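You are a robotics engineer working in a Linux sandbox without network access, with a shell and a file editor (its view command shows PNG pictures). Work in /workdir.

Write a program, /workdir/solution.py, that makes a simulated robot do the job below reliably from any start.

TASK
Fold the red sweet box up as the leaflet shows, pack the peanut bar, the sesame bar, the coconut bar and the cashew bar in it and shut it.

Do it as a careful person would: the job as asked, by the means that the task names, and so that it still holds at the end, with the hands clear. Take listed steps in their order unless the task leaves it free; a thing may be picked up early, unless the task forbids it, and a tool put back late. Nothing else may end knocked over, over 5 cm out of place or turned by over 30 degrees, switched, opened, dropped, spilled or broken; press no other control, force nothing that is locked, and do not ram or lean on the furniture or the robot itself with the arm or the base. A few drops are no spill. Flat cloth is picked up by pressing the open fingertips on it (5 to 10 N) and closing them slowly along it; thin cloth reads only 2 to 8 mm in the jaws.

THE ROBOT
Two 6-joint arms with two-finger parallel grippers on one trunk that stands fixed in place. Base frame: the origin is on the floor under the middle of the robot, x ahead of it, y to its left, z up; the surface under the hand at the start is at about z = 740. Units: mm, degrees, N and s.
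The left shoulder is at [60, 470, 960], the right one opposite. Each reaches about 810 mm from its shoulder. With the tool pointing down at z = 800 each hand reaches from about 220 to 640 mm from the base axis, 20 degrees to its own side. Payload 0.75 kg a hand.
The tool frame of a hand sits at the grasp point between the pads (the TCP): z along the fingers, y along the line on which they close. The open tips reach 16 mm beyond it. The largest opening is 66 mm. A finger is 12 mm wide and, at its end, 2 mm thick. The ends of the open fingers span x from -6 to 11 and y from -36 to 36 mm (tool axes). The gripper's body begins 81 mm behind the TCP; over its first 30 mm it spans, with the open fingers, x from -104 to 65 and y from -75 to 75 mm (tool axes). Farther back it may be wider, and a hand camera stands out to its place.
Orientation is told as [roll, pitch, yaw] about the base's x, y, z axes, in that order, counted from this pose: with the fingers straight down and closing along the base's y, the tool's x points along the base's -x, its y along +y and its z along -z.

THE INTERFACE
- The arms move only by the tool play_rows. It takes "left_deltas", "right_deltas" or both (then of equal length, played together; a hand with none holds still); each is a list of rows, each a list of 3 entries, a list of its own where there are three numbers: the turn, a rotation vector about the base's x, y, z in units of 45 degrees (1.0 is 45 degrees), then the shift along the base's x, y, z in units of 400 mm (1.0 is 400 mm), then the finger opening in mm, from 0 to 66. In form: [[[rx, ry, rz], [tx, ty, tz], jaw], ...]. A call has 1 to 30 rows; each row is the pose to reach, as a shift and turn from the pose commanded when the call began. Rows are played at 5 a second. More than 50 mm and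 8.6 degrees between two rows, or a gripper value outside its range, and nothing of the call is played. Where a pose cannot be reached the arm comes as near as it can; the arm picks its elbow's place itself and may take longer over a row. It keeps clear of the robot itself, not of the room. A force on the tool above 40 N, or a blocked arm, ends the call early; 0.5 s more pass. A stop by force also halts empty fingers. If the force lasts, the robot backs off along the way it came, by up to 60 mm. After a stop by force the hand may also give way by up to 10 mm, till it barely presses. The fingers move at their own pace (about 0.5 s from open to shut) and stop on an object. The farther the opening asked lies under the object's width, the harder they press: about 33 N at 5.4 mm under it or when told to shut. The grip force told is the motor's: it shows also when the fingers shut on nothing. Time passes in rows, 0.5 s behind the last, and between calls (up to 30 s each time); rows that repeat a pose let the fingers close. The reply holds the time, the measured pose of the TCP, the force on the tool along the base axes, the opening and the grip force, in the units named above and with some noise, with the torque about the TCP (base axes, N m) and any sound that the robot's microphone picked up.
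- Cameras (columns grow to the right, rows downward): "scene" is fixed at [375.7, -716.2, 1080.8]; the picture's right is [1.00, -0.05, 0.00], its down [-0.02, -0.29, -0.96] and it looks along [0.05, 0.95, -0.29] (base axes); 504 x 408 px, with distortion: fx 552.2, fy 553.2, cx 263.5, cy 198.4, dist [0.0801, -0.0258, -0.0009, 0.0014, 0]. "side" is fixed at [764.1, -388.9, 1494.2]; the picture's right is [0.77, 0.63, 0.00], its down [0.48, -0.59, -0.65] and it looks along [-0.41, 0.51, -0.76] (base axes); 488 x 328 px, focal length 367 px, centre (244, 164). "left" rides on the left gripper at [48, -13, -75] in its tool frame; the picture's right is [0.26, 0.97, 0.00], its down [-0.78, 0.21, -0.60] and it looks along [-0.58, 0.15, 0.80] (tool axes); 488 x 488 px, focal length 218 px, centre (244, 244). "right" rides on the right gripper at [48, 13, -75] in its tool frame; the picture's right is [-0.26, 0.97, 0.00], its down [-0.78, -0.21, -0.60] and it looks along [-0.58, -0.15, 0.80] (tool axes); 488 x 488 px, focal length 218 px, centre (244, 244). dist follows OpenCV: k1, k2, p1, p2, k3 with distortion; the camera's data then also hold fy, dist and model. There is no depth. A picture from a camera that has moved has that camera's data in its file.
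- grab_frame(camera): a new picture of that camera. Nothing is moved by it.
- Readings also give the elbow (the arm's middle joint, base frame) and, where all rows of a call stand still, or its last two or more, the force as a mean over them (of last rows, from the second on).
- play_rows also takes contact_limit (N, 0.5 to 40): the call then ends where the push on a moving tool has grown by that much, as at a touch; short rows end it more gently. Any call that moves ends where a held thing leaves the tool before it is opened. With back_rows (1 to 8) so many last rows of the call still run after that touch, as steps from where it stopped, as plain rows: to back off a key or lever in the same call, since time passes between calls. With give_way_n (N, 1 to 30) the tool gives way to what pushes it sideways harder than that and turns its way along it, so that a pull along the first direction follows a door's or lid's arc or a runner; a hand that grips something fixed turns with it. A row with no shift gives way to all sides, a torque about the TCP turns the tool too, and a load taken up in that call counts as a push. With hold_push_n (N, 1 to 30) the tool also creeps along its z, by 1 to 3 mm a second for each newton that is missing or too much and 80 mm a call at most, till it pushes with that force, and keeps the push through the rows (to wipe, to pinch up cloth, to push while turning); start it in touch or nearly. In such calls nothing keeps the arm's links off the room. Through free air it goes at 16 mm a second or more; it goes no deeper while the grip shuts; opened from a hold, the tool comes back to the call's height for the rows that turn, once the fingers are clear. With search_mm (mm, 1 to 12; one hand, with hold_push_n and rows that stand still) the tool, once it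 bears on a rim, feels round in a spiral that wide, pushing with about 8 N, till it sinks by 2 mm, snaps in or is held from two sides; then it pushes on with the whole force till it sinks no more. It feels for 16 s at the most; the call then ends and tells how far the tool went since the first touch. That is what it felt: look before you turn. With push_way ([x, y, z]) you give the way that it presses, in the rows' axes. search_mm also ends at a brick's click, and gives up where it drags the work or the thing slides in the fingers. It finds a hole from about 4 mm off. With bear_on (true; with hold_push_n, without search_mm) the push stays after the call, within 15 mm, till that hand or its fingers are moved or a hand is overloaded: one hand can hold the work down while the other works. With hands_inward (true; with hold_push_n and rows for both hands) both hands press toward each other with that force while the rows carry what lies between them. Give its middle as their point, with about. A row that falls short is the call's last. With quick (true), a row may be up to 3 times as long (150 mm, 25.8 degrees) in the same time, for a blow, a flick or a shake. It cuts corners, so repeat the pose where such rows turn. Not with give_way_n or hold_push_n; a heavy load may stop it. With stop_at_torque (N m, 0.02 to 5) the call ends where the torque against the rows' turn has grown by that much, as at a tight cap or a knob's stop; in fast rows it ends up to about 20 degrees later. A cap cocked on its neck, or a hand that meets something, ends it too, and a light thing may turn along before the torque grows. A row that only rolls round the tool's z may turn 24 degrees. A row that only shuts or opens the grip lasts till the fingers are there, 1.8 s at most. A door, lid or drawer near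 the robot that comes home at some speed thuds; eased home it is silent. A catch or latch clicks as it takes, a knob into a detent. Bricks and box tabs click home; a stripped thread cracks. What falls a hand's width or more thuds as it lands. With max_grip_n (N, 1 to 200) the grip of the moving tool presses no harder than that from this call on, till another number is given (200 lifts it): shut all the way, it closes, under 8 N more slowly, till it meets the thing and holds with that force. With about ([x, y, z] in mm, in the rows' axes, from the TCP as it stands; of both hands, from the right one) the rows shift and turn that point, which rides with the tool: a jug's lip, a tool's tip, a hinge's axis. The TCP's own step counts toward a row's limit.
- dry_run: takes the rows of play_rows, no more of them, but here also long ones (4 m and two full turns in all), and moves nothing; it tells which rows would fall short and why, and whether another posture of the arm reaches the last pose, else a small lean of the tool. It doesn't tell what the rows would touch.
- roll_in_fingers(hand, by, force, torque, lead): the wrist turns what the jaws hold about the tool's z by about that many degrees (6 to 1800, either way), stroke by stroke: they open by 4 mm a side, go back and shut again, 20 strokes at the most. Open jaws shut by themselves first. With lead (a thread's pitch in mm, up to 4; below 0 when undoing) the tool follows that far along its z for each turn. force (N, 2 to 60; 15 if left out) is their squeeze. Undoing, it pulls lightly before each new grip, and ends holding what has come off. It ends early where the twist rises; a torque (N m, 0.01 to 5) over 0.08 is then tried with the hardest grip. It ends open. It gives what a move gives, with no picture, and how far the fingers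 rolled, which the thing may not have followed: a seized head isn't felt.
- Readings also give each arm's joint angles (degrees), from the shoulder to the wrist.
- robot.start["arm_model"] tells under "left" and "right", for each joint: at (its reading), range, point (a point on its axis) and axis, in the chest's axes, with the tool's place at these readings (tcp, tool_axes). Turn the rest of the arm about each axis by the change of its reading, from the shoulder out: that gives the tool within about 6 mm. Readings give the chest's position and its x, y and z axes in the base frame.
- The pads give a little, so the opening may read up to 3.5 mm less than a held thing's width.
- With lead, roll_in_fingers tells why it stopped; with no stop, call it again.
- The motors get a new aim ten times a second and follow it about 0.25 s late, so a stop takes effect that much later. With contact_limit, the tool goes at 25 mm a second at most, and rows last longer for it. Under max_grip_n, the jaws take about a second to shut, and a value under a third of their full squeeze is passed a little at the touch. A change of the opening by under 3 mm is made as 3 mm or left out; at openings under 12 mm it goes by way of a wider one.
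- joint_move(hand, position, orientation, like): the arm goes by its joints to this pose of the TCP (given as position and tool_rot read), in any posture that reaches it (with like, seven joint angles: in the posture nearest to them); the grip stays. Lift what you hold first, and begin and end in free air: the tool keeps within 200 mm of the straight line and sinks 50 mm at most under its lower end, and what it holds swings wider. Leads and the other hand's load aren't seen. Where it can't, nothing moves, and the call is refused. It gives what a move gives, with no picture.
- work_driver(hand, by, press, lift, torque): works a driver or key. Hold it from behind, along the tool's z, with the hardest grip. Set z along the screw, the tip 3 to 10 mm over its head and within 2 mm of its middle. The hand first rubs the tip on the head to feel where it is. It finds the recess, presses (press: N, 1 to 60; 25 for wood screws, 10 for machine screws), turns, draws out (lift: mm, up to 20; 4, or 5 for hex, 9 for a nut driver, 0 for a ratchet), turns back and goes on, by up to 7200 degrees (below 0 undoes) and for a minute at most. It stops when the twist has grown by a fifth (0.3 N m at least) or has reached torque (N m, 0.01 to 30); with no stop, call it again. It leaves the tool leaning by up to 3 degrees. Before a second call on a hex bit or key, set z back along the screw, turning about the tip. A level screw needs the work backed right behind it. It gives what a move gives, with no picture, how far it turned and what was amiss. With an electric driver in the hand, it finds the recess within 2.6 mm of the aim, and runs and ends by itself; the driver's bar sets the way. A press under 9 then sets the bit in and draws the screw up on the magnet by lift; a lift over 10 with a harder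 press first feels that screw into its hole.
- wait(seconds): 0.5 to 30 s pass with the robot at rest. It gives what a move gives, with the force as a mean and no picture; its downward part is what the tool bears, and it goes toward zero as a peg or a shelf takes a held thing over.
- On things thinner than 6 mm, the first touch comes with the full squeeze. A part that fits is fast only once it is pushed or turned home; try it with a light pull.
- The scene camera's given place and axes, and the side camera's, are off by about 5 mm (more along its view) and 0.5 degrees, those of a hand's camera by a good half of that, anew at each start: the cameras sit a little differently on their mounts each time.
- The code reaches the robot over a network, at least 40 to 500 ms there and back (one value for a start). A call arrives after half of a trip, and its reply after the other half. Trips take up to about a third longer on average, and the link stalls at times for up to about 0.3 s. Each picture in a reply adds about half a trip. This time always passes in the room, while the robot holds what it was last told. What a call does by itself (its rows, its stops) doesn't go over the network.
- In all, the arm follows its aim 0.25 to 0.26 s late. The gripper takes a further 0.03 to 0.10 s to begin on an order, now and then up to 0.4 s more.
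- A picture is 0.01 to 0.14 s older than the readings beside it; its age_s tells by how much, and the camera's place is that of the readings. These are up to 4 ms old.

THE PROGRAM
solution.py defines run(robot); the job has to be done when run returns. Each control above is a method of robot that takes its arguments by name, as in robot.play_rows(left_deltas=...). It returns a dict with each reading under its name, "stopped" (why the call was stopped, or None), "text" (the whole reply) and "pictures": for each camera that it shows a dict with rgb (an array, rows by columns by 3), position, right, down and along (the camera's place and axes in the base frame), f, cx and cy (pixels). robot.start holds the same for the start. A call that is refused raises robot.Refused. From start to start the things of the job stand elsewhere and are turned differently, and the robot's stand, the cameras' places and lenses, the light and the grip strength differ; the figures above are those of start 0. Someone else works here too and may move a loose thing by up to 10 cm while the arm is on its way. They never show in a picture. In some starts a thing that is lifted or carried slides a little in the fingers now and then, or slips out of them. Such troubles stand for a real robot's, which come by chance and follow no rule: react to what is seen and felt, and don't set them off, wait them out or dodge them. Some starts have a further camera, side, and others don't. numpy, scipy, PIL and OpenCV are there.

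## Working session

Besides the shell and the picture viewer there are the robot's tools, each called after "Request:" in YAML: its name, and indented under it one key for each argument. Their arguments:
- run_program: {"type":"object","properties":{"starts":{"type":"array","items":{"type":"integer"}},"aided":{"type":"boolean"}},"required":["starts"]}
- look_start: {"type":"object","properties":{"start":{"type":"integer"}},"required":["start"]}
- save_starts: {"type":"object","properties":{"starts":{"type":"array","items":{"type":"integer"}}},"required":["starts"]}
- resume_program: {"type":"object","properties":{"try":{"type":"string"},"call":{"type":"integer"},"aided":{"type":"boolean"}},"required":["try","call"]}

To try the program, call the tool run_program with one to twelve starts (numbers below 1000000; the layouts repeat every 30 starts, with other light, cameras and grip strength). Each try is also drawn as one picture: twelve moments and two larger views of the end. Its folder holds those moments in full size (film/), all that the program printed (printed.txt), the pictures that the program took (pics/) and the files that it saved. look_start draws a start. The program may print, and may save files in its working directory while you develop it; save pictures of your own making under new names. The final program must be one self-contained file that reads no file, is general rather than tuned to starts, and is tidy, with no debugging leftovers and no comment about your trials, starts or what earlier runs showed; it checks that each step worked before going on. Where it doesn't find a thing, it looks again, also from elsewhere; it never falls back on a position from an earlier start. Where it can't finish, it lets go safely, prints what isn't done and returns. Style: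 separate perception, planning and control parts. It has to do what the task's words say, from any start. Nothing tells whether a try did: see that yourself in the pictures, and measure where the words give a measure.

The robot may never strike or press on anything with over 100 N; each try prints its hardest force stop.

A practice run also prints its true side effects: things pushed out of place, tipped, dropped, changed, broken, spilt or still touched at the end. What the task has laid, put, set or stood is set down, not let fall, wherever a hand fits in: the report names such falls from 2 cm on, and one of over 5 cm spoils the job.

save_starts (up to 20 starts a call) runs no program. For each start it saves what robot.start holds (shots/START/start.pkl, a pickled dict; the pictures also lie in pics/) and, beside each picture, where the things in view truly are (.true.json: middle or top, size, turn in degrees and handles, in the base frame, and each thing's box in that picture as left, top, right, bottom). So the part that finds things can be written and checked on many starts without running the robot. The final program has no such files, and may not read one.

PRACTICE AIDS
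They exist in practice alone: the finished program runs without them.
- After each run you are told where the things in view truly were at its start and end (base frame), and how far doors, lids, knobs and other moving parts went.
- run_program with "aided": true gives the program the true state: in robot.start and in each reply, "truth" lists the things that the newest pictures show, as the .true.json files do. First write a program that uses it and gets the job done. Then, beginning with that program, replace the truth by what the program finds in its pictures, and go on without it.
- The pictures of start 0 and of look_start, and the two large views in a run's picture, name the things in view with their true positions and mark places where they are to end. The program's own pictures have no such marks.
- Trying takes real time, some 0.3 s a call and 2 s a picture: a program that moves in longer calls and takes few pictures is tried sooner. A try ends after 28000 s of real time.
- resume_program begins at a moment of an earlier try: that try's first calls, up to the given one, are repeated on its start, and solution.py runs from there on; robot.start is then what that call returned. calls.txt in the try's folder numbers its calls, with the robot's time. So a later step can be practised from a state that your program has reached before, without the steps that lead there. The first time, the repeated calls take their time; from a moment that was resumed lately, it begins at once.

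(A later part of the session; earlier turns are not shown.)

```bash
cd /workdir && cat src/30_control.py src/50_skills.py
```

```text
# ======================================================================= control

class Mirror:
    """The robot with left and right exchanged, so that one plan serves a box on either half of the table."""

    def __init__(self, robot):
        start = robot.start
        self.robot, self.Refused, self.start = robot, robot.Refused, self._reflect(start)
        self.start["chest position"] = FLIP * start["chest position"]
        self.start["chest axes"] = np.outer(FLIP, FLIP) * start["chest axes"]
        self.start["arm_model"] = {}
        for hand in HANDS:
            model = start["arm_model"][OTHER[hand]]
            self.start["arm_model"][hand] = {
                **model, "point": FLIP * model["point"], "axis": -FLIP * model["axis"], "tcp": FLIP * model["tcp"],
                "tool_axes": np.outer(FLIP, FLIP) * model["tool_axes"]}

    @staticmethod
    def _reflect(reply):
        seen = {"stopped": reply.get("stopped"), "text": reply.get("text"), "pictures": {}}
        for hand in HANDS:
            for key, factor in (("_position", FLIP), ("_tool_rot", -FLIP), ("_force", FLIP), ("_torque", -FLIP),
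                                ("_joint angles", 1), ("_finger_gap", 1), ("_gripper_force", 1)):
                if OTHER[hand] + key in reply:
                    seen[hand + key] = np.multiply(factor, reply[OTHER[hand] + key])
        for name, picture in (reply.get("pictures") or {}).items():
            rgb, dist = picture["rgb"], picture.get("dist")
            seen["pictures"][OTHER.get(name, name)] = {
                **picture, **{key: FLIP * picture[key] for key in ("position", "down", "along")},
                "right": -FLIP * picture["right"], "rgb": rgb[:, ::-1], "cx": rgb.shape[1] - picture["cx"],
                "dist": None if dist is None else vec(1, 1, 1, -1, 1) * dist}
        return seen

    def play_rows(self, left_deltas=None, right_deltas=None, **options):
        for key, rows in (("right_deltas", left_deltas), ("left_deltas", right_deltas)):
            if rows:
                options[key] = [[(-FLIP * spin).tolist(), (FLIP * shift).tolist(), jaw] for spin, shift, jaw in rows]
        return self._reflect(self.robot.play_rows(**options))

    def grab_frame(self, camera):
        return self._reflect(self.robot.grab_frame(camera=OTHER.get(camera, camera)))

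    def wait(self, seconds):
        return self._reflect(self.robot.wait(seconds=seconds))


class Pose:
    """A true pose of a hand: where its point (tool frame) is, its axes, its opening and its push.

    load holds points, in the tool frame, on a bar between the fingers.
    """

    def __init__(self, at, R, jaw=0.0, point=TIP, push=(0, 0, 0), load=None):
        self.at, self.R, self.jaw, self.point, self.push = vec(*at), R, float(jaw), point, vec(*push)
        self.load = load

    @property
    def tcp(self):
        return self.at - self.R @ self.point

    def but(self, **changes):
        return Pose(**{**vars(self), **changes})

    def shifted(self, shift):
        return self.but(at=self.at + shift)

    def turned(self, pivot, rotvec):
        return self.but(at=pivot + turn(rotvec) @ (self.at - pivot), R=turn(rotvec) @ self.R)

    def backed(self, distance):
        return self.but(at=self.at - distance * self.R[:, 2], push=(0, 0, 0))

    def flipped(self):
        """The same place of the fingers with the hand turned half round."""
        return self.but(R=self.R @ np.diag([-1, -1, 1]), point=self.point * vec(-1, -1, 1) + vec(2 * TIP_X, 0, 0))

    def outline(self):
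        parts = hand_parts(self.jaw) if self.load is None else [self.load, *hand_parts(BAR[1])]
        return np.vstack(parts) @ self.R.T + self.tcp

    def fingertips(self):
        points = np.vstack(hand_parts(self.jaw)[:2])
        return points[points[:, 2] > 3] @ self.R.T + self.tcp

    def toward(self, other, share):
        start = self.tcp + self.R @ other.point
        return Pose(start + (other.at - start) * share, turn(turn_of(other.R @ self.R.T) * share) @ self.R,
                    self.jaw + (other.jaw - self.jaw) * share, other.point,
                    self.push + (other.push - self.push) * share, other.load)

    def off(self, other):
        """A distance that takes in place, turn and opening."""
        return (np.linalg.norm(self.tcp - other.tcp) + 2 * np.linalg.norm(turn_of(self.R @ other.R.T))
                + 0.3 * abs(self.jaw - other.jaw))


class Arm:
    """What is known of one arm: its readings, its command, and how the joints trail that command."""

    FRICTION = vec(0.17, 0.73, 0.42, 0.22, 0.27, 0.2)
    STIFFNESS = vec(70, 240, 250, 85, 250, 20) * 1000 * DEG ** 2
    WEIGHT = 9.0

    def __init__(self, hand, chain, reply):
        self.hand, self.chain = hand, chain
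        self.read(reply)
        self.jaw = min(66.0, self.gap)
        self.offset, self.friction, self.lean = np.zeros(6), self.FRICTION.copy(), np.zeros(6)
        self.doubt = np.tile(np.diag([0.3, 0.05]) ** 2, (6, 1, 1))
        self.resync()

    def read(self, reply):
        hand = self.hand
        if hand + "_position" in reply:
            rough = np.array(reply[hand + "_joint angles"])[[0, 1, 3, 4, 5, 6]]
            pose = vec(*reply[hand + "_position"]), attitude(*reply[hand + "_tool_rot"])
            self.q = self.chain.solve(*pose, rough)[0]
            self.gap, self.grip = reply[hand + "_finger_gap"], reply[hand + "_gripper_force"]
            self.force, self.torque = vec(*reply[hand + "_force"]), vec(*reply[hand + "_torque"])

    def aim(self, q, lead=0.0):
        """The command that holds the joints at q against the hand's weight, led by further degrees."""
        p, R = self.chain.pose(q)
        sag = self.WEIGHT * self.chain.jacobian(q, p - 100 * R[:, 2])[2] / self.STIFFNESS
        p, R = self.chain.pose(q + sag + lead)
        return p + self.offset[:3], turn(self.offset[3:]) @ R

    def give(self, point):
        """The mm by which this point of the hand yields to a newton, as a matrix."""
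        J = self.chain.jacobian(self.q, point)[:3]
        return J / self.STIFFNESS @ J.T

    def resync(self):
        """The command is unknown after a call that ended early: start anew from the readings."""
        self.command = self.aim(self.q)
        self.doubt[:, 0, 0] += 0.5 ** 2
        self.goal = None

    def learn(self, wanted, travelled):
        """Correct the command's offset and the joints' friction by how far they ended from the wanted angles."""
        change = np.zeros((6, 2))
        for j in range(6):
            self.doubt[j, 0, 0] += 0.03 ** 2 + (0.001 * min(travelled, 150)) ** 2
            h = vec(1, self.lean[j])
            gain = self.doubt[j] @ h / (h @ self.doubt[j] @ h + 0.07 ** 2)
            change[j] = gain * (wanted[j] - self.q[j])
            self.doubt[j] -= np.outer(gain, h @ self.doubt[j])
        self.offset += self.chain.jacobian(self.q) @ change[:, 0]
        self.friction = np.clip(self.friction + change[:, 1], 0.5 * self.FRICTION, 1.5 * self.FRICTION)


class Rig:
    """Moves the hands through true poses and takes pictures."""

    def __init__(self, robot):
        start = robot.start
        self.robot, self.reply = robot, start
        chains = {h: Chain(start["arm_model"][h], start["chest position"], start["chest axes"]) for h in HANDS}
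        self.world = World(chains)
        self.arms = {h: Arm(h, chains[h], start) for h in HANDS}
        self.holds, self.clicked = {}, False

    def view(self, name, picture=None):
        view = View(name, picture or self.robot.grab_frame(camera=name)["pictures"][name])
        if name in HANDS:
            arm, (offset, axes) = self.arms[name], camera_mount(name)
            R = view.told_R @ axes.T
            view.q, view.gap = arm.chain.solve(view.told_eye - R @ offset, R, arm.q)[0], arm.gap
        self.world.place(view)
        for hand, arm in self.arms.items():
            view.cover(self.world.parts(hand, arm.q, arm.gap)[:2 if hand == name else None])
        return view

    def pose(self, hand, point=TIP):
        """Where the hand truly is."""
        arm = self.arms[hand]
        p, R = self.world.tool(hand, arm.q)
        return Pose(p + R @ point, R, arm.jaw, point)

    def goal(self, hand):
        """Where the hand was last told to be."""
        return self.arms[hand].goal or self.pose(hand)

    def bulk(self, hand):
        """Points on a hand and, with a margin, around its forearm."""
        elbow, _, wrist = self.world.chains[hand].frames(self.arms[hand].q)[2][2:5]
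        return np.vstack([self.goal(hand).outline(), *(p + 60 * BALL for p in np.linspace(elbow, wrist, 9))])

    def move(self, paths, step=30.0, swing=7.0, free=True, within=None, **options):
        """Take hands through their waypoints together, in rows of so many mm and degrees.

        free: the hands end touching nothing; within: then mend the last pose till it is that near (mm).
        Hands that do not end free are kept in holds.
        """
        paths = {h: [w] if isinstance(w, Pose) else list(w) for h, w in paths.items()}
        self.holds = {h: pose for h, pose in self.holds.items() if h not in paths}
        self._run(paths, step, swing, free, options)
        if not free:
            self.holds.update({h: w[-1] for h, w in paths.items()})
        for _ in range(3 if within else 0):
            off = {h: w[-1:] for h, w in paths.items()
                   if np.linalg.norm(self.pose(h, w[-1].point).at - w[-1].at) > within}
            if not off or any(np.linalg.norm(self.arms[h].force) > 20 for h in off):
                break
            for hand in off:
                self.arms[hand].goal = None
            self._run(off, step, swing, True, options)

    def _run(self, paths, step, swing, free, options):
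        """Play paths to their end; card that slips off a finger stops a call, and then the rest is played anew."""
        for _ in range(10):
            self._press_again()
            rows = self._interpolate(paths, step, swing)
            if self._play(rows, free, options):
                return
            carrying = free and any(w[-1].load is not None for w in rows.values())
            if carrying or "left the tool" not in (self.reply["stopped"] or ""):
                break
            here = {h: self.pose(h).but(jaw=self.arms[h].gap) for h in rows}
            reached = np.argmin(sum(vec(*map(here[h].off, rows[h])) for h in rows))
            paths = {h: w[min(reached + 1, len(w) - 1):] for h, w in rows.items()}
        raise Trouble(self.reply["stopped"] or "a pose was out of reach")

    def _interpolate(self, paths, step, swing):
        now, rows = {h: self.goal(h) for h in paths}, {h: [] for h in paths}
        for k in range(max(map(len, paths.values()))):
            then = {h: w[min(k, len(w) - 1)] for h, w in paths.items()}
            n = max(max(np.linalg.norm(then[h].tcp - now[h].tcp) / step,
                        np.linalg.norm(turn_of(then[h].R @ now[h].R.T)) / swing,
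                        np.linalg.norm(then[h].push - now[h].push) / 3) for h in paths)
            n = max(1, int(np.ceil(n - 0.05)))
            for h in paths:
                rows[h] += [now[h].toward(then[h], (i + 1) / n) for i in range(n)]
            now = then
        return rows

    def _commands(self, hand, poses, free):
        """Commanded poses that lead the joints by their friction; also the last wanted readings."""
        arm, commands = self.arms[hand], []
        q = arm.q if arm.goal is None else self.world.joints(hand, arm.goal.tcp, arm.goal.R, arm.q)[0]
        anchor = q.copy()
        for pose in poses:
            q, miss = self.world.joints(hand, pose.tcp, pose.R, q)
            if miss > 3:
                raise Trouble(f"the {hand} hand cannot reach {np.round(pose.at)}")
            moved = np.abs(q - anchor) > 0.04
            arm.lean[moved], anchor[moved] = np.sign(q - anchor)[moved], q[moved]
            load = pose.push @ arm.chain.jacobian(q, pose.at)[:3] / arm.STIFFNESS
            commands.append((*arm.aim(q, load + arm.friction * arm.lean), pose.jaw))
        if free:
            commands += [commands[-1]] * 2 + [(*arm.aim(q), poses[-1].jaw)]
        return commands, q

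    def _within_row_limits(self, commands):
        last, rows = {h: self.arms[h].command for h in commands}, {h: [] for h in commands}
        for row in zip(*commands.values()):
            steps = {h: (p - last[h][0], turn_of(R @ last[h][1].T), jaw) for h, (p, R, jaw) in zip(commands, row)}
            n = 1 + int(max(max(np.linalg.norm(shift) / 48, np.linalg.norm(spin) / 8.4)
                            for shift, spin, _ in steps.values()))
            for hand, (shift, spin, jaw) in steps.items():
                p, R = last[hand][:2]
                rows[hand] += [(p + shift * k / n, turn(spin * k / n) @ R, jaw) for k in range(1, n + 1)]
                last[hand] = rows[hand][-1]
        return rows

    def _play(self, rows, free, options):
        commands, wanted, before = {}, {}, {h: self.pose(h).at for h in rows}
        for hand, poses in rows.items():
            if self.arms[hand].goal is None:
                self.arms[hand].lean[:] = 0
            commands[hand], wanted[hand] = self._commands(hand, poses, free)
        commands = self._within_row_limits(commands)
        while any(commands.values()):
            deltas = {}
            for hand, chunk in commands.items():
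                arm = self.arms[hand]
                p0, R0 = arm.command
                deltas[hand + "_deltas"] = [[(turn_of(R @ R0.T) / 45).tolist(), ((p - p0) / 400).tolist(), jaw]
                                            for p, R, jaw in chunk[:30]]
                *arm.command, arm.jaw = chunk[:30][-1]
                commands[hand] = chunk[30:]
            if not self.call(self.robot.play_rows, **deltas, **options):
                for hand in HANDS if self.reply["stopped"] else rows:
                    self.arms[hand].resync()
                return False
        for hand, poses in rows.items():
            arm = self.arms[hand]
            arm.goal = poses[-1]
            if free:
                arm.learn(wanted[hand], np.linalg.norm(self.pose(hand).at - before[hand]))
        return True

    def _press_again(self):
        """A stop slackens both arms, so a hand that was holding something has to press anew."""
        for _ in range(4):
            slack = {h: [pose] for h, pose in self.holds.items() if self.arms[h].goal is None}
            if slack:
                self._play(self._interpolate(slack, 10, 5), False, {})

    def call(self, control, **arguments):
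        """Use a control of the robot and take in its readings; tells whether it ran to its end."""
        try:
            self.reply = control(**arguments)
        except self.robot.Refused as refusal:
            for arm in self.arms.values():
                arm.resync()
            raise Trouble(f"the robot refused a call: {refusal}") from refusal
        for arm in self.arms.values():
            arm.read(self.reply)
        self.clicked |= "click" in self.reply["text"]
        return not self.reply["stopped"] and "out of reach" not in self.reply["text"]


# ======================================================================== skills

class Moves:
    """What the hands do at every step: travel, look, hold down, pinch, let go."""

    def __init__(self, rig):
        self.rig, self.world = rig, rig.world
        self.bars, self.seen, self.cluttered, self.tried = {}, set(), None, []

    @property
    def box(self):
        return self.world.box

    def room(self, hand=None, but=None):
        """What is in the way, but for one bar; for a given hand that includes the other arm."""
        clouds = [bar.outline() for name, bar in self.bars.items() if name != but]
        return Room(self.box, np.vstack(clouds + [self.rig.bulk(OTHER[hand]) if hand else BALL]))

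    def suppose(self, angles):
        """Note what an action should have made of these creases, until they are seen."""
        for name, angle in angles.items():
            self.world.expect(name, angle, 7)

    def dwell(self, seconds=7.0):
        """Give a crease the time to take its set."""
        self.rig.call(self.rig.robot.wait, seconds=seconds)

    def way(self, hand, pose, near):
        """A free way to near, from where a hand can go on to pose."""
        rig, other = self.rig, OTHER[hand]
        if hand in rig.holds:
            self.leave(hand)
        if other not in rig.holds and apart(rig.goal(other), pose) < 45:
            aside = max((vantage(self.box, other).shifted(vec(0, SIGN[other] * y, 0)) for y in range(0, 330, 80)),
                        key=lambda place: min(60, apart(place, pose)))
            rig.move({other: route(self.world, other, rig.goal(other), aside, self.room(other))}, 45, 8)
        return route(self.world, hand, rig.goal(hand), near, self.room(hand))

    def travel(self, hand, pose, within=None):
        if hand in self.rig.holds or self.rig.goal(hand).off(pose) > 12 or within:
            self.rig.move({hand: self.way(hand, pose, pose)}, 45, 8, within=within)

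    def approach(self, hand, pose, back=30.0, via=None, within=1.0):
        """Go to a pose at the box, the last stretch along the fingers or from a shift via.

        Unless the other hand holds the box, first make sure from there that it has not been moved.
        """
        near = pose.backed(back) if via is None else pose.shifted(via)
        way = self.way(hand, pose, near)
        if not self.rig.holds:
            self.rig.move({hand: way}, 45, 8)
            if displaced(self.box, [self.rig.view(hand), self.rig.view("scene")]):
                raise Trouble("the box has been moved")
            way = []
        last = pose.toward(near, 8 / np.linalg.norm(near.at - pose.at))
        self.rig.move({hand: way + [last, pose]}, 40, 8, within=within)

    def handy(self, hand, grip, *span):
        """grip(value) gives poses over a span of values; returns it with the hand the easier way round."""
        room = self.room(hand if OTHER[hand] in self.rig.holds else None)
        return max(grip, lambda value: grip(value).flipped(),
                   key=lambda g: ease(self.world, hand, [g(value) for value in np.linspace(*span, 7)], room))

    def follow(self, hand, poses, step=6.0):
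        self.rig.move({hand: poses}, step, 5, free=False)

    def drive_hands(self, poses, ways, forces, most=15.0):
        """Go to poses against creases, adding to the force where a hand lags along these ways; returns the forces."""
        rig, ways, forces, lags = self.rig, np.atleast_2d(ways), dict(forces), {}
        for _ in range(4):
            rig.move({h: [pose.but(push=pose.push + forces[h])] * 2 for h, pose in poses.items()}, 4, 5, free=False)
            for hand, pose in poses.items():
                lag = ways @ (pose.at - rig.pose(hand, pose.point).at)
                gain, lags[hand] = 0.9 if lag @ lags.get(hand, lag) > 0 else 0.5, lag
                force = forces[hand] + gain * np.linalg.solve(ways @ rig.arms[hand].give(pose.at) @ ways.T, lag) @ ways
                forces[hand] = force * min(1, most / (np.linalg.norm(force) + 1e-6))
            if max(map(np.linalg.norm, lags.values())) < 2.3:
                break
        return forces

    def drive(self, hand, pose, ways, force, most=15.0):
        return self.drive_hands({hand: pose}, ways, {hand: force}, most)[hand]

    def press(self, hand, u, v, w=CARD + 1, tilt=35.0, force=18.0, toward=None, yaw=0.0):
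        """Hold the card down with the shut fingertips, the wrist leaning to the hand's own side."""
        touch = Pose(self.box.at(u, v, w), leaning(tilt, SIGN[hand] * 90 if toward is None else toward, yaw))
        if hand not in self.rig.holds or self.rig.holds[hand].off(touch) > 10:
            self.approach(hand, touch.shifted(6 * UP), within=2)
            self.rig.move({hand: [touch, touch.but(push=-force * UP)]}, 4, free=False)

    def pinch(self, hand, grip, opening=26.0):
        self.approach(hand, grip.but(jaw=opening, push=(0, 0, 0)), back=35)
        self.rig.move({hand: [grip] * 3}, free=False)

    def leave(self, hand, jaw=None, back=45.0):
        """Stop pushing, open if asked, and draw back along the fingers."""
        here = self.rig.goal(hand)
        poses = [here.shifted(-0.2 * here.push).but(push=(0, 0, 0), load=None)]
        if jaw is not None:
            poses += [poses[0].but(jaw=jaw)] * 3
        self.rig.move({hand: poses + [poses[-1].backed(back)]}, 15, max_grip_n=200)

    def let_go(self):
        """Free both hands from wherever they are at the work; one that cannot draw back far stays near."""
        for hand in sorted(HANDS, key=lambda h: self.rig.goal(h).push[2], reverse=True):
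            arm = self.rig.arms[hand]
            if hand in self.rig.holds or self.room().clearance(self.rig.pose(hand).outline()) < 12:
                jaw = min(66, arm.gap + 18) if arm.gap > 1 else None
                for back in (45, 20, 0):
                    with suppress(Trouble):
                        self.leave(hand, jaw, back)
                        break

    def stand_back(self):
        self.let_go()
        for hand in HANDS:
            self.travel(hand, vantage(self.box, hand))

    def look(self, creases=(), thorough=False):
        """Find the box, its angles at these creases, and the bars, by the fixed camera and the free hands' cameras."""
        rig = self.rig
        hands = [hand for hand in HANDS if hand not in rig.holds]
        views = [rig.view(hand) for hand in hands if rig.goal(hand).off(vantage(self.box, hand)) > 60]
        for second in (True, False)[not thorough:]:
            for hand in hands:
                self.travel(hand, vantage(self.box, hand, second))
            views += [rig.view(hand) for hand in hands]
        views.append(rig.view("scene"))
        if self.world.update(views, list(creases)) >= 60:
            self.track_bars(views)
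        elif thorough:
            raise Trouble("the box cannot be seen")
        else:
            self.look(creases, thorough=True)

    def track_bars(self, views):
        found = {name: find_bar(self.box, views, name, bar, 0.5) for name, bar in self.bars.items()}
        self.seen = {name for name, bar in found.items() if bar and bar.off(self.bars[name]) < 170}
        self.bars.update({name: found[name] for name in self.seen})

    def overhead(self, x, y):
        """Pictures of both hands from high above the two halves of the table."""
        for hand, s in SIGN.items():
            self.travel(hand, Pose((x, self.box.p[1] + s * y, TABLE + 210), DOWNWARD, 66))
        return [self.rig.view(hand) for hand in HANDS]

    def survey(self, views=None):
        """Find the bars and the bare table from above, looking from further places while a bar is missing."""
        if not views:
            views = self.overhead(430, 230) + self.overhead(300, 230) + self.overhead(280, 110)
            views.append(self.rig.view("scene"))
        fallen = [name for name, bar in self.bars.items() if bar.fallen]
        for further in ((), (480, 300), (370, 120)):
            views += self.overhead(*further) if further else []
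            for view in views:
                self.world.place(view)
            finders = {name: find_fallen_bar if name in fallen else find_bar for name in HUES}
            found = {name: find(self.box, views, name, self.bars.get(name)) for name, find in finders.items()}
            if all(found.values()):
                break
        self.seen = {name for name in HUES if found[name]}
        self.bars = {name: found[name] or self.bars[name] for name in HUES if found[name] or name in fallen}
        table = lattice(np.arange(170, 640, 4), np.arange(-560, 560, 4), TABLE)
        cluttered = table[~bare_table(views, table, self.box.p[1])]
        known = cKDTree(np.vstack([self.box.rim(), *(bar.outline() for bar in self.bars.values())]))
        self.cluttered = cluttered[known.query(cluttered)[0] > 16, :2]

    def from_the_sides(self, shift, roll, pitch, yaw):
        """Pictures of both hands from leaning poses on either side of the blank."""
        middle = vec(np.clip(self.box.p[0], 360, 400), self.box.p[1], TABLE)
        for hand, s in SIGN.items():
            self.travel(hand, Pose(middle + vec(1, s, 1) * shift, attitude(-s * roll, pitch, s * yaw), 66))
        return [self.rig.view(hand) for hand in HANDS]

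    def get_bearings(self):
        """Find the blank, learn from it where the hands and the cameras truly are, and find the bars."""
        rig, world = self.rig, self.world
        scene, *views = [rig.view(name, rig.robot.start["pictures"][name]) for name in ("scene", *HANDS)]
        for _ in range(4):
            blanks = find_blank([scene, *views])
            world.assume(search_place(blanks[0], [scene]) if blanks else FLAT.moved(370, 0, 0))
            views += self.overhead(300, 230) + self.overhead(430, 230) + self.from_the_sides((-20, 150, 130), 40, 0, 0)
            scene = rig.view("scene")
            if blanks and not displaced(self.box, [scene]):
                break
            views = [] if blanks else views
        else:
            raise Trouble("the flat red box is not to be seen lying still")
        world.calibrate(blanks, scene, views)
        for pose in (((-30, 130, 90), 20, -15, -35), ((-20, 150, 60), 45, 10, 25)):
            closer, scene = self.from_the_sides(*pose), rig.view("scene")
            if displaced(self.box, [scene, *closer]):
                world.update([scene, *closer], [])
            world.absorb(closer, (16, 10, 6, 3, 3), fingers=True)
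        self.survey(views + [scene])
```

```bash
cd /workdir && cat src/00_head.py src/40_planning.py
```

```text
"""Fold the red sweet box as the leaflet shows, pack the four bars in it and shut it.

Parts: models (box, hand, arm), perception, control, planning, the job.
Units: mm, degrees, N.  Box axes: u towards the lid, v to the left, w up.
"""
from contextlib import suppress

import cv2
import numpy as np
from scipy.ndimage import map_coordinates
from scipy.optimize import minimize
from scipy.spatial import cKDTree
from scipy.spatial.transform import Rotation

HANDS = ("left", "right")
SIGN = {"left": 1, "right": -1}
OTHER = {"left": "right", "right": "left"}
TABLE = 740.0
UP = np.array([0.0, 0.0, 1.0])
DOWNWARD = np.diag([-1.0, 1.0, -1.0])
FLIP = np.array([1.0, -1.0, 1.0])
DEG = np.pi / 180


class Trouble(Exception):
    """An action did not go as planned."""


SETBACKS = (Trouble, ValueError)  # the second is what numpy raises when a fit has nothing to go on


def vec(*values):
    return np.array(values, float)


def unit(v):
    return np.asarray(v, float) / np.linalg.norm(v)


def turn(rotvec):
    """Rotation matrix of a rotation vector given in degrees."""
    return cv2.Rodrigues(np.asarray(rotvec, float) * DEG)[0]


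def turn_of(R):
    """Rotation vector, in degrees, of a rotation matrix."""
    return Rotation.from_matrix(R).as_rotvec(degrees=True)


def attitude(roll, pitch, yaw):
    return turn((0, 0, yaw)) @ turn((0, pitch, 0)) @ turn((roll, 0, 0)) @ DOWNWARD


def leaning(tilt, toward, yaw=0.0):
    """Axes of a hand that points down at this yaw and then leans its wrist towards a compass angle."""
    return turn(tilt * vec(-sind(toward), cosd(toward), 0)) @ attitude(0, 0, yaw)


def squared_up(M):
    u, _, v = np.linalg.svd(np.asarray(M, float))
    return u @ v


def skew(v):
    return np.array([[0, -v[2], v[1]], [v[2], 0, -v[0]], [-v[1], v[0], 0]])


def wrap(angle, period=360.0):
    return (angle + period / 2) % period - period / 2


def lattice(xs, ys, z):
    """Points over all pairs of these x and y, as an array of rows by columns by 3."""
    x, y = np.meshgrid(xs, ys)
    return np.stack([x, y, np.full(x.shape, float(z))], -1)


def cosd(a):
    return np.cos(a * DEG)


def sind(a):
    return np.sin(a * DEG)


# ====================================================================== planning

class Room:
    """What a hand has to keep clear of: the table, the robot's stand, the box and a cloud of further points."""

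    def __init__(self, box, points):
        self.box, self.cloud = box, cKDTree(points)

    def clearance(self, points):
        return min(points[:, 2].min() - TABLE, off_the_robot(points), self.box.distances(points).min(),
                   self.cloud.query(points, distance_upper_bound=40)[0].min() - 3)


def off_the_robot(points):
    """How far these points keep from the robot's stand and shoulders."""
    return min(np.maximum(points[:, 0] - STAND_FRONT, points[:, 2] - STAND_TOP).min(),
               np.linalg.norm(np.abs(points[:, :2]) - SHOULDER, axis=1).min() - SHOULDER_RADIUS)


def posture(world, hand, pose):
    """Joint readings for a pose with the wrist bent the usual way, or None if it is out of reach."""
    offset = pose.tcp - 200 * pose.R[:, 2] - world.chains[hand].points[1]
    waist = -SIGN[hand] * np.arctan2(offset[1], offset[0]) / DEG
    if np.linalg.norm(offset) < 615:
        for forearm in (0, 70, -70):
            for roll in (0, 120, -120):
                q, miss = world.joints(hand, pose.tcp, pose.R, vec(waist, 30, 85, forearm, 60, roll))
                if miss < 1 and q[4] > 5 and abs(q[3]) < 150:
                    return q
    return None


def ease(world, hand, poses, room):
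    """The least margin, in degrees or mm, that the joints and the gripper's body have along these poses."""
    q, least, (low, high) = posture(world, hand, poses[0]), np.inf, world.chains[hand].limits
    if q is None:
        return -np.inf
    for pose in poses:
        q, miss = world.joints(hand, pose.tcp, pose.R, q)
        least = min(least, (q - low).min() - 20 * miss, (high - q).min(), q[4] - 10,
                    room.clearance(GRIPPER @ pose.R.T + pose.tcp))
    return least


def apart(pose, other):
    return cKDTree(pose.outline()).query(other.outline(), distance_upper_bound=100)[0].min()


def by_joints(world, hand, stops):
    """Waypoints through these stops with the joints turning evenly, or None; the roll counts at the ends only."""
    joints, end = [posture(world, hand, stop) for stop in stops], stops[-1]
    if any(q is None for q in joints):
        return None
    joints, way = np.array(joints), [stops[0]]
    joints[:, 5] = np.linspace(joints[0, 5], joints[-1, 5], len(joints))
    for a, b in zip(joints, joints[1:]):
        for q in np.linspace(a, b, 2 + int(np.max(np.abs(b - a) * vec(3, 3, 3, 1, 1, 1)) / 15))[1:]:
            p, R = world.tool(hand, q)
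            way.append(end.but(at=p + R @ end.point, R=R))
    return way


def route(world, hand, start, end, room):
    """Waypoints that keep clear of everything: up as far as needed, across or round, and down."""
    spare = [room.clearance(pose.outline()) for pose in (start, end)]

    def shortfall(pose):
        wanted = min(15, *(gap - 3 + 0.1 * pose.off(other) for gap, other in zip(spare, (start, end))))
        return max(0, wanted - room.clearance(pose.outline()))

    def stops(height, detour):
        a, b = (pose.shifted(max(0, TABLE + height - pose.at[2]) * UP) for pose in (start, end))
        if detour == "aside":
            return [a, a.toward(b, 0.5).shifted(vec(0, SIGN[hand] * 110, 0)), b]
        if detour == "near":
            return [a, *(a.toward(b, share).but(at=vec(STAND_FRONT + 58, *pose.at[1:]))
                         for share, pose in ((0.33, a), (0.67, b))), b]
        return [a, b]

    best = (np.inf, np.inf, None)
    for height, detour in ((0, ""), (45, ""), (70, ""), (70, "near"), (110, ""), (110, "aside"), (160, ""),
                           (160, "aside"), (190, ""), (230, ""), (230, "aside")):
        way = by_joints(world, hand, stops(height, detour))
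        if way:
            rising = [p.toward(top, share) for p, top in ((start, way[0]), (end, way[-1])) for share in (0.3, 0.65)]
            lacks = vec(*map(shortfall, way + rising))
            if not lacks.any():
                return way + [end]
            best = min(best, (lacks @ lacks, lacks.max(), way + [end]), key=lambda option: option[0])
    if best[1] > 13:
        raise Trouble(f"the {hand} hand finds no free way to {np.round(end.at)}")
    return best[2]


def vantage(box, hand, second=False):
    """A pose, clear of the work, from which the hand's camera sees the box; the second is from the robot's side."""
    s, rim = SIGN[hand], box.rim() - box.p
    high = rim[rim[:, 2] > 60]
    y, z = np.max(s * high[:, 1] + 90, initial=205), np.max(high[:, 2] + 40, initial=150)
    if second:
        return Pose((285, box.p[1] + s * (y - 85), TABLE + z), leaning(35, s * 175), 66)
    return Pose((np.clip(box.p[0] - 20, 330, 400), box.p[1] + s * y, TABLE + z), leaning(30, s * 90), 66)


def slide_path(box, place):
    """The box on its way to a place (x, y, yaw), keeping off the leaflet as it turns."""
    start, limit, path = box.place, max(LEAFLET_FOOT, box.rim()[:, 0].max()), []
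    change = np.r_[place[:2] - start[:2], wrap(place[2] - start[2])]
    for share in np.linspace(0, 1, 2 + int(max(np.linalg.norm(change[:2]) / 15, abs(change[2]) / 6)))[1:]:
        x, y, yaw = start + share * change
        path.append(box.moved(x - max(0, box.moved(x, y, yaw).rim()[:, 0].max() - limit), y, yaw))
    return path


def outermost_spot(path, side):
    """Where (u, v) to press on the blank to drag it along this path, as far to the left (+1) or right (-1) as may be.

    Small panels are chosen, as the table's friction on a large one would resist the turning.
    """
    def worth(spot):
        points = [(step.at(*spot), step.p) for step in path]
        return min(side * (at[1] - middle[1]) - 2 * max(0, abs(at[0] - 380) - 100) for at, middle in points)

    spots = (0, 124), (-84, 121), (82, 121), (-129, 0), (-129, 70), (165, 111), (234, 0), (234, 60)
    return max(((u, s * v) for u, v in spots for s in (1, -1)), key=worth)


def patch(u0, u1, v0, v1):
    return lattice(*(np.linspace(a, b, 2 + int((b - a) / 15)) for a, b in ((u0, u1), (v0, v1))), 0).reshape(-1, 3)


class Station:
    """A place (x, y, yaw) where both arms reach well for some of the steps, and the table needed there."""

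    def __init__(self, place, leeway, angles, body, *hands):
        self.place, self.leeway = vec(*place), vec(*leeway)
        self.box = FLAT.folded(angles).moved(*place)
        rim = self.box.local(self.box.rim())
        self.footprint = np.vstack([rim[rim[:, 2] < 25][::2], patch(*body)])
        self.hands = np.vstack([patch(*strip) for strip in (body, *hands)])

    def holds(self, box):
        return (np.abs(wrap(box.place - self.place, vec(1e4, 1e4, 360))) <= self.leeway).all()


def stations(box):
    """For the sides and ears; for the front and back walls; for the lid and the packing."""
    sides = {hand + part: 85 for hand in HANDS for part in (" side", " front ear", " back ear")}
    walls = {**sides, "front": 90, "top": 90, "inner": 90, "back": 45}
    blank = (-140, 240, -85, 85)
    return [Station((338, np.clip(box.p[1], -42, 0), 0), (12, 16, 7), {}, blank, (-25, 25, -200, 200)),
            Station((376, 25, -83), (10, 10, 5), sides, blank, (-210, -148, -25, 60), (251, 305, -65, -5)),
            Station((340, -10, -83), (18, 24, 9), walls, (-60, 90, -100, 100))]


def work_area(box, stations):
    """Points (x, y) on the table that the box and the hands need, on the way to these stations and at them."""
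    points = []
    for station in stations:
        points += [station.footprint @ step.R.T + step.p for step in (box, *slide_path(box, station.place))]
        box = station.box
        points.append(station.hands @ box.R.T + box.p)
    return np.vstack(points)[:, :2]


def parking_spots(bar, taken, margins):
    """Various places for a bar that keep these margins from the clouds (x, y) that are taken, the nearest first."""
    spots = np.mgrid[232:570:8, -480:480:8, 0:180:30].reshape(3, -1).T.astype(float)
    own = lattice(np.linspace(-41, 41, 7), (-17, 0, 17), 0).reshape(-1, 3)
    c, s = cosd(spots[:, 2:]), sind(spots[:, 2:])
    points = spots[:, None, :2] + np.stack([c * own[:, 0] - s * own[:, 1], s * own[:, 0] + c * own[:, 1]], -1)
    cost, found = np.linalg.norm(spots[:, :2] - bar.p[:2], axis=1), {}
    for cloud, margin in zip(taken, margins):
        gap = cKDTree(cloud).query(points, distance_upper_bound=margin)[0].min(1)
        cost += np.where(gap < 0.55 * margin, np.inf, 12 * np.maximum(0, margin - gap))
    for x, y, yaw in spots[np.argsort(cost)[:np.isfinite(cost).sum()]]:
        found.setdefault((x // 40, y // 40, yaw // 90), Bar(x, y, TABLE, yaw))
    return list(found.values())


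def free_slot(taken, over_the_lid):
    """How far to the left the next bar goes, clear of the places that are taken.

    A hand that has to reach over the lid gets the places nearer to the robot.
    """
    def gap(v, enough):
        return min([enough] + [abs(v - other) for other in taken])

    usual = max((62, 21, -21, -62)[::-1 if over_the_lid else 1], key=lambda v: gap(v, 25))
    return max(range(-64, 65), key=lambda v: gap(v, 41) - 0.02 * abs(v - usual))


def slot(box, v):
    """A bar that lies in the box from front to back, so far to the left."""
    return Bar(*box.at(1.6, v, CARD), box.yaw)


class Grasp:
    """A way for one hand to take a bar across its width and to lay it down again."""

    HEIGHT = 7.0

    def __init__(self, hand, opening, yaw=0, lean=0, cant=0, end_for_end=0):
        self.hand, self.opening, self.axes, self.cant = hand, opening, leaning(lean, 0, yaw), cant
        self.end_for_end = turn((0, 0, end_for_end))

    def taking(self, bar):
        lift = self.HEIGHT + self.opening / 4 * abs(sind(self.cant))
        return Pose(bar.p + lift * UP, bar.R @ turn((self.cant, 0, 0)) @ self.axes, self.opening)

    def holding(self, bar):
        return self._laden(bar, self.taking(bar).R)

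    def laying(self, bar):
        return self._laden(bar, bar.R @ self.end_for_end @ self.axes)

    def _laden(self, bar, R):
        pose = Pose(bar.p + self.HEIGHT * UP, R)
        return pose.but(load=(bar.outline() - pose.tcp) @ R)


def finger_room(bar, room):
    """By how much more than a bar's width, up to 18 mm, the fingertips can be opened beside it."""
    spare = 0
    for wider in (2, 7, 12, 18):
        if room.clearance(Grasp(None, bar.width + wider).taking(bar).fingertips()) < 0:
            break
        spare = wider
    return spare


def comfort(world, hand, pose, room, least):
    """The margin, up to 20, with which a hand comes down to a pose at a bar; minus infinity if it is under least.

    The robot keeps clear of itself by its readings, so the hand is checked where it is read as well as where it is.
    """
    spare = min(20, ease(world, hand, [pose, pose.shifted(60 * UP)], room))
    if spare >= least:
        p, R = world.chains[hand].pose(posture(world, hand, pose))
        outline = pose.outline()
        spare = min(spare, off_the_robot(outline), off_the_robot((outline - pose.tcp) @ pose.R @ R.T + p))
    body = GRIPPER @ pose.R.T + pose.tcp
    leaflet = (LEAFLET_FOOT + 0.55 * (body[:, 2] - TABLE) - body[:, 0]).min()
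    return -np.inf if spare < least else spare + 0.1 * min(0, leaflet - 15)


def best_grasp(world, hand, bar, goal, room, least=3.0, tried=()):
    """The grasp with most room to spare at both ends, or None; one that takes the bar as was tried counts less."""
    def margin(pose):
        return comfort(world, hand, pose, room, least)

    options = []
    opening = bar.width + max(7, finger_room(bar, room))
    for cants, leans in (((0,), (0, 12, -12)), ((0, 10, -10), (0, 12, -12, 24, -24))):
        for yaw in (0, 180):
            for lean in leans:
                takes = {cant: Grasp(hand, opening, yaw, lean, cant).taking(bar) for cant in cants}
                takes = {cant: margin(pose) - 12 * sum(pose.off(old) < 16 for old in tried)
                         for cant, pose in takes.items()}
                cant = max(cants, key=lambda c: takes[c] - 0.5 * abs(c))
                for way in (0, 180) if takes[cant] > -np.inf else ():
                    grasp = Grasp(hand, opening, yaw, lean, cant, way)
                    poses = grasp.taking(bar), grasp.laying(goal)
                    worth = takes[cant] + margin(poses[1]) - 0.2 * abs(lean) - 0.5 * abs(cant)
                    if worth > -np.inf:
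                        roll = np.subtract(*(posture(world, hand, pose)[5] for pose in poses))
                        options.append((worth - 0.03 * abs(roll), grasp))
        if any(worth > 28 for worth, _ in options):
            break
    return max(options, key=lambda option: option[0], default=(0, None))[1]


def choose_grasp(world, bar, goal, room, least=3.0, tried=()):
    """A grasp by the nearer hand, else by the other one, else None."""
    far = {hand: max(np.linalg.norm((end.p - chain.points[1])[:2]) for end in (bar, goal))
           for hand, chain in world.chains.items()}
    hands = sorted((hand for hand in HANDS if far[hand] < 655), key=far.get)
    return next(filter(None, (best_grasp(world, hand, bar, goal, room, least, tried) for hand in hands)), None)


def choose_slide(world, bar, room):
    """A hand, its pose with the fingertips on a bar, and a short shift to where the bar is easy to take; or None."""
    outline = bar.outline()
    top, upper = vec(*bar.p[:2], outline[:, 2].max()), outline[outline[:, 2] > bar.p[2] + 8]
    top[0] = max(top[0], STAND_FRONT + 18)
    needed = min(4, room.clearance(upper) - 1)
    for length in (20, 40, 60, 80, 110):
        for toward in (0, 30, -30, 60, -60, 90, -90, 120, -120, 150, -150, 180):
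            shift = length * vec(cosd(toward), sind(toward), 0)
            moved = Bar(*bar.p + shift, bar.yaw, roll=bar.roll)
            if finger_room(moved, room) < 12 or any(room.clearance(upper + k / 4 * shift) < needed for k in range(5)):
                continue
            if max(comfort(world, hand, Grasp(hand, 52, yaw).taking(moved), room, 12)
                   for hand in HANDS for yaw in (0, 180)) < 0:
                continue
            touches = [Pose(top, leaning(tilt, toward, yaw)) for tilt in (30, 12, 45) for yaw in (0, 90, -90, 180)]
            options = [(min(comfort(world, hand, touch.shifted(way), room, 3) for way in (0, shift)), hand, touch)
                       for touch in touches if room.clearance(touch.outline()) > 2 for hand in HANDS]
            spare, hand, touch = max(options, key=lambda option: option[0], default=(-np.inf, None, None))
            if spare > -np.inf:
                return hand, touch, shift
    return None


def on_panel(box, panel, u, v, w, R, **details):
    """A pose that rides on a panel; its place and axes are given as the blank lies flat."""
    return Pose(box.at(u, v, w, panel), box.axes[INDEX[panel]] @ R, **details)


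def pad(side, jaw):
    """The inner corner of the fingertip on this side (+1 or -1) of the tool's y."""
    return vec(TIP_X, side * jaw / 2, TIP_Z)


def angles(start, end, step=8.0):
    return np.linspace(start, end, 2 + int(abs(end - start) / step))[1:]


def tool_axes(y, z, like):
    """Tool axes with the fingers along z and closing along y, of the two the one nearer to like."""
    y = y * np.sign(y @ like)
    return np.column_stack([np.cross(y, z), y, z])


def scooping(box, panel, edge, outward, angle, depth, force):
    """An open hand leaning outward whose lower fingertip lies under the panel, so deep past its edge."""
    box = box.folded({panel: angle})
    slope = max(angle, 45)
    R = tool_axes(unit(outward - UP), unit(-outward - UP), vec(0, 1, 0))
    at = box.at(*edge, 0, panel) - depth * (outward * cosd(slope) + UP * sind(slope))
    return Pose(at, R, 66, pad(np.sign(R[:, 1] @ outward), 66), force * box.axes[INDEX[panel]][:, 2])


def straddling(box, side, angle):
    """A hand that points down along a wing's crease, with a fingertip on the outer faces of the lid and the wing."""
    s, wing, lid = SIGN[side], side + " wing", box.axes[INDEX["lid"]]
    box = box.folded({wing: angle})
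    a, crease, b = box.at(183, s * 72, 0, "lid"), box.at(183, s * 97.1, 0, "lid"), box.at(183, s * 122, 0, wing)
    R, gap = tool_axes(unit(b - a), -lid[:, 0], lid[:, 2]), np.linalg.norm(b - a)
    corner = vec(10 * np.sign(R[:, 0] @ (a + b - 2 * crease)), 0, 0)
    return Pose(b, R, gap, pad(np.sign(R[:, 1] @ (b - a)), gap) + corner)


def hooking(box, at, toward, tilt, jaw, upper=False, push=(0, 0, 0)):
    """A hand leaning to the box's front (toward 180) or back (0), with its lower or upper fingertip at a point."""
    R = box.R @ leaning(tilt, toward, 90)
    lower = np.sign(R[:, 1] @ box.R[:, 0]) * cosd(toward)
    return Pose(at, R, jaw, pad(-lower if upper else lower, jaw), push)
```

```bash
cd /workdir && cat dev/tucks.py && grep -n "def flap_tucked" -A32 src/20_perception.py && cat fk.sh && cat dev/ed.py && ls runs | tail -20
```

```text
import glob,re,sys
for d in sorted(sum([glob.glob(f'/workdir/runs/{p}_start*') for p in sys.argv[1:]],[])):
    t=open(d+'/out.txt').read()
    for part in t.split('>> shut_lid')[1:]:
        s=part[1]; looks=0; last={}
        for l in part.split('\n'):
            if ' look' in l: looks+=1; s+=' |'
            m=re.search(r'drive(\d) +l\[ *(-?\d+) +(-?\d+) +(-?\d+)\] e\[ *(-?\d+) +(-?\d+) +(-?\d+)\].*r\[ *(-?\d+) +(-?\d+) +(-?\d+)\] e\[ *(-?\d+) +(-?\d+) +(-?\d+)\]',l)
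            if m:
                last.update({k:int(v) for k,v in re.findall(r' (back|lid|flap):(-?\d+)',l)})
                s+=f" {last.get('back',0)+last.get('lid',0)-90}/{last.get('flap',0)}"+(f"(e{m.group(7)})" if abs(int(m.group(7)))>2 else '')
            if 'PRINT Trouble' in l: s+=' TROUBLE'
            if looks>=3: break
        print(d[-11:],s)
267:def flap_tucked(box, view):
268-    """Whether the front wall's lit top shows below a darker flap, as it does once the flap is behind the wall."""
269-    def shades(u, w):
270-        points = lattice(u, np.linspace(-70, 70, 29), w) @ box.R.T + box.p
271-        red = view.read(view.red, points) > 0.5
272-        return np.ma.median(np.ma.array(view.read(view.light, points), mask=~red), 0).compressed()
273-
274-    profile, wall = shades(np.arange(-40, -67, -1), 44), shades([-64], 22)
275-    if len(profile) < 10 or not len(wall):
276-        return True
277-    return (profile - np.minimum.accumulate(profile)).max() > 0.3 * (0.85 * profile.max() - wall[0])
278-
279-
280-def bar_pattern():
281-    """Points over a bar's top, with weights that favour colour round the label and none on it."""
282-    points = lattice(np.arange(-40, 40.1, 2), np.arange(-16, 16.1, 2), BAR[2]).reshape(-1, 3)
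283-    label = np.linalg.norm(np.maximum(np.abs(points[:, :2]) - (LABEL / 2 - 6), 0), axis=1) < 6.5
284-    return points, np.where(label, -0.5 / label.sum(), 0.5 / (~label).sum())
285-
286-
287-def bar_skin(step=3.5):
288-    """Points over all faces of a bar, their normals, and weights that favour colour everywhere but on the label."""
289-    ticks = [(np.arange(n) + 0.5 - n / 2) * size / n for size, n in zip(BAR, np.round(BAR / step))]
290-    faces = [(np.stack(np.meshgrid(*([n * size / 2] if n else along for n, size, along in zip(normal, BAR, ticks))), -1)
291-              .reshape(-1, 3), normal) for normal in np.vstack([np.eye(3), -np.eye(3)])]
292-    points = np.vstack([face for face, _ in faces])
293-    normals = np.vstack([np.tile(normal, (len(face), 1)) for face, normal in faces])
294-    label = (normals[:, 2] > 0) & (np.abs(points[:, :2]) < LABEL / 2).all(1)
295-    return points + BAR_MIDDLE, normals, np.where(label, -0.5, 1.0)
296-
297-
298-BAR_TOP, BAR_WEIGHTS = bar_pattern()
299-SKIN, SKIN_NORMALS, SKIN_WEIGHTS = bar_skin()
#!/bin/bash
export OMP_NUM_THREADS=1 OPENBLAS_NUM_THREADS=1; cd /workdir
(python3 dev/fake.py $1 ${@:3} > tmp/f1.txt 2>&1 &  python3 dev/fake.py $2 ${@:3} > tmp/f2.txt 2>&1; wait); python3 dev/fsum.py tmp/f1.txt tmp/f2.txt
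def sub(f,a,b):
    f='/workdir/'+f; s=open(f).read(); assert s.count(a)==1,(f,a,s.count(a)); open(f,'w').write(s.replace(a,b))
063_start57
063_start59
063_start62
063_start70
063_start74
064_start100
064_start101
064_start90
064_start91
064_start92
064_start93
064_start94
064_start95
064_start96
064_start97
064_start98
064_start99
065_start101
066_start101
067_start91
```

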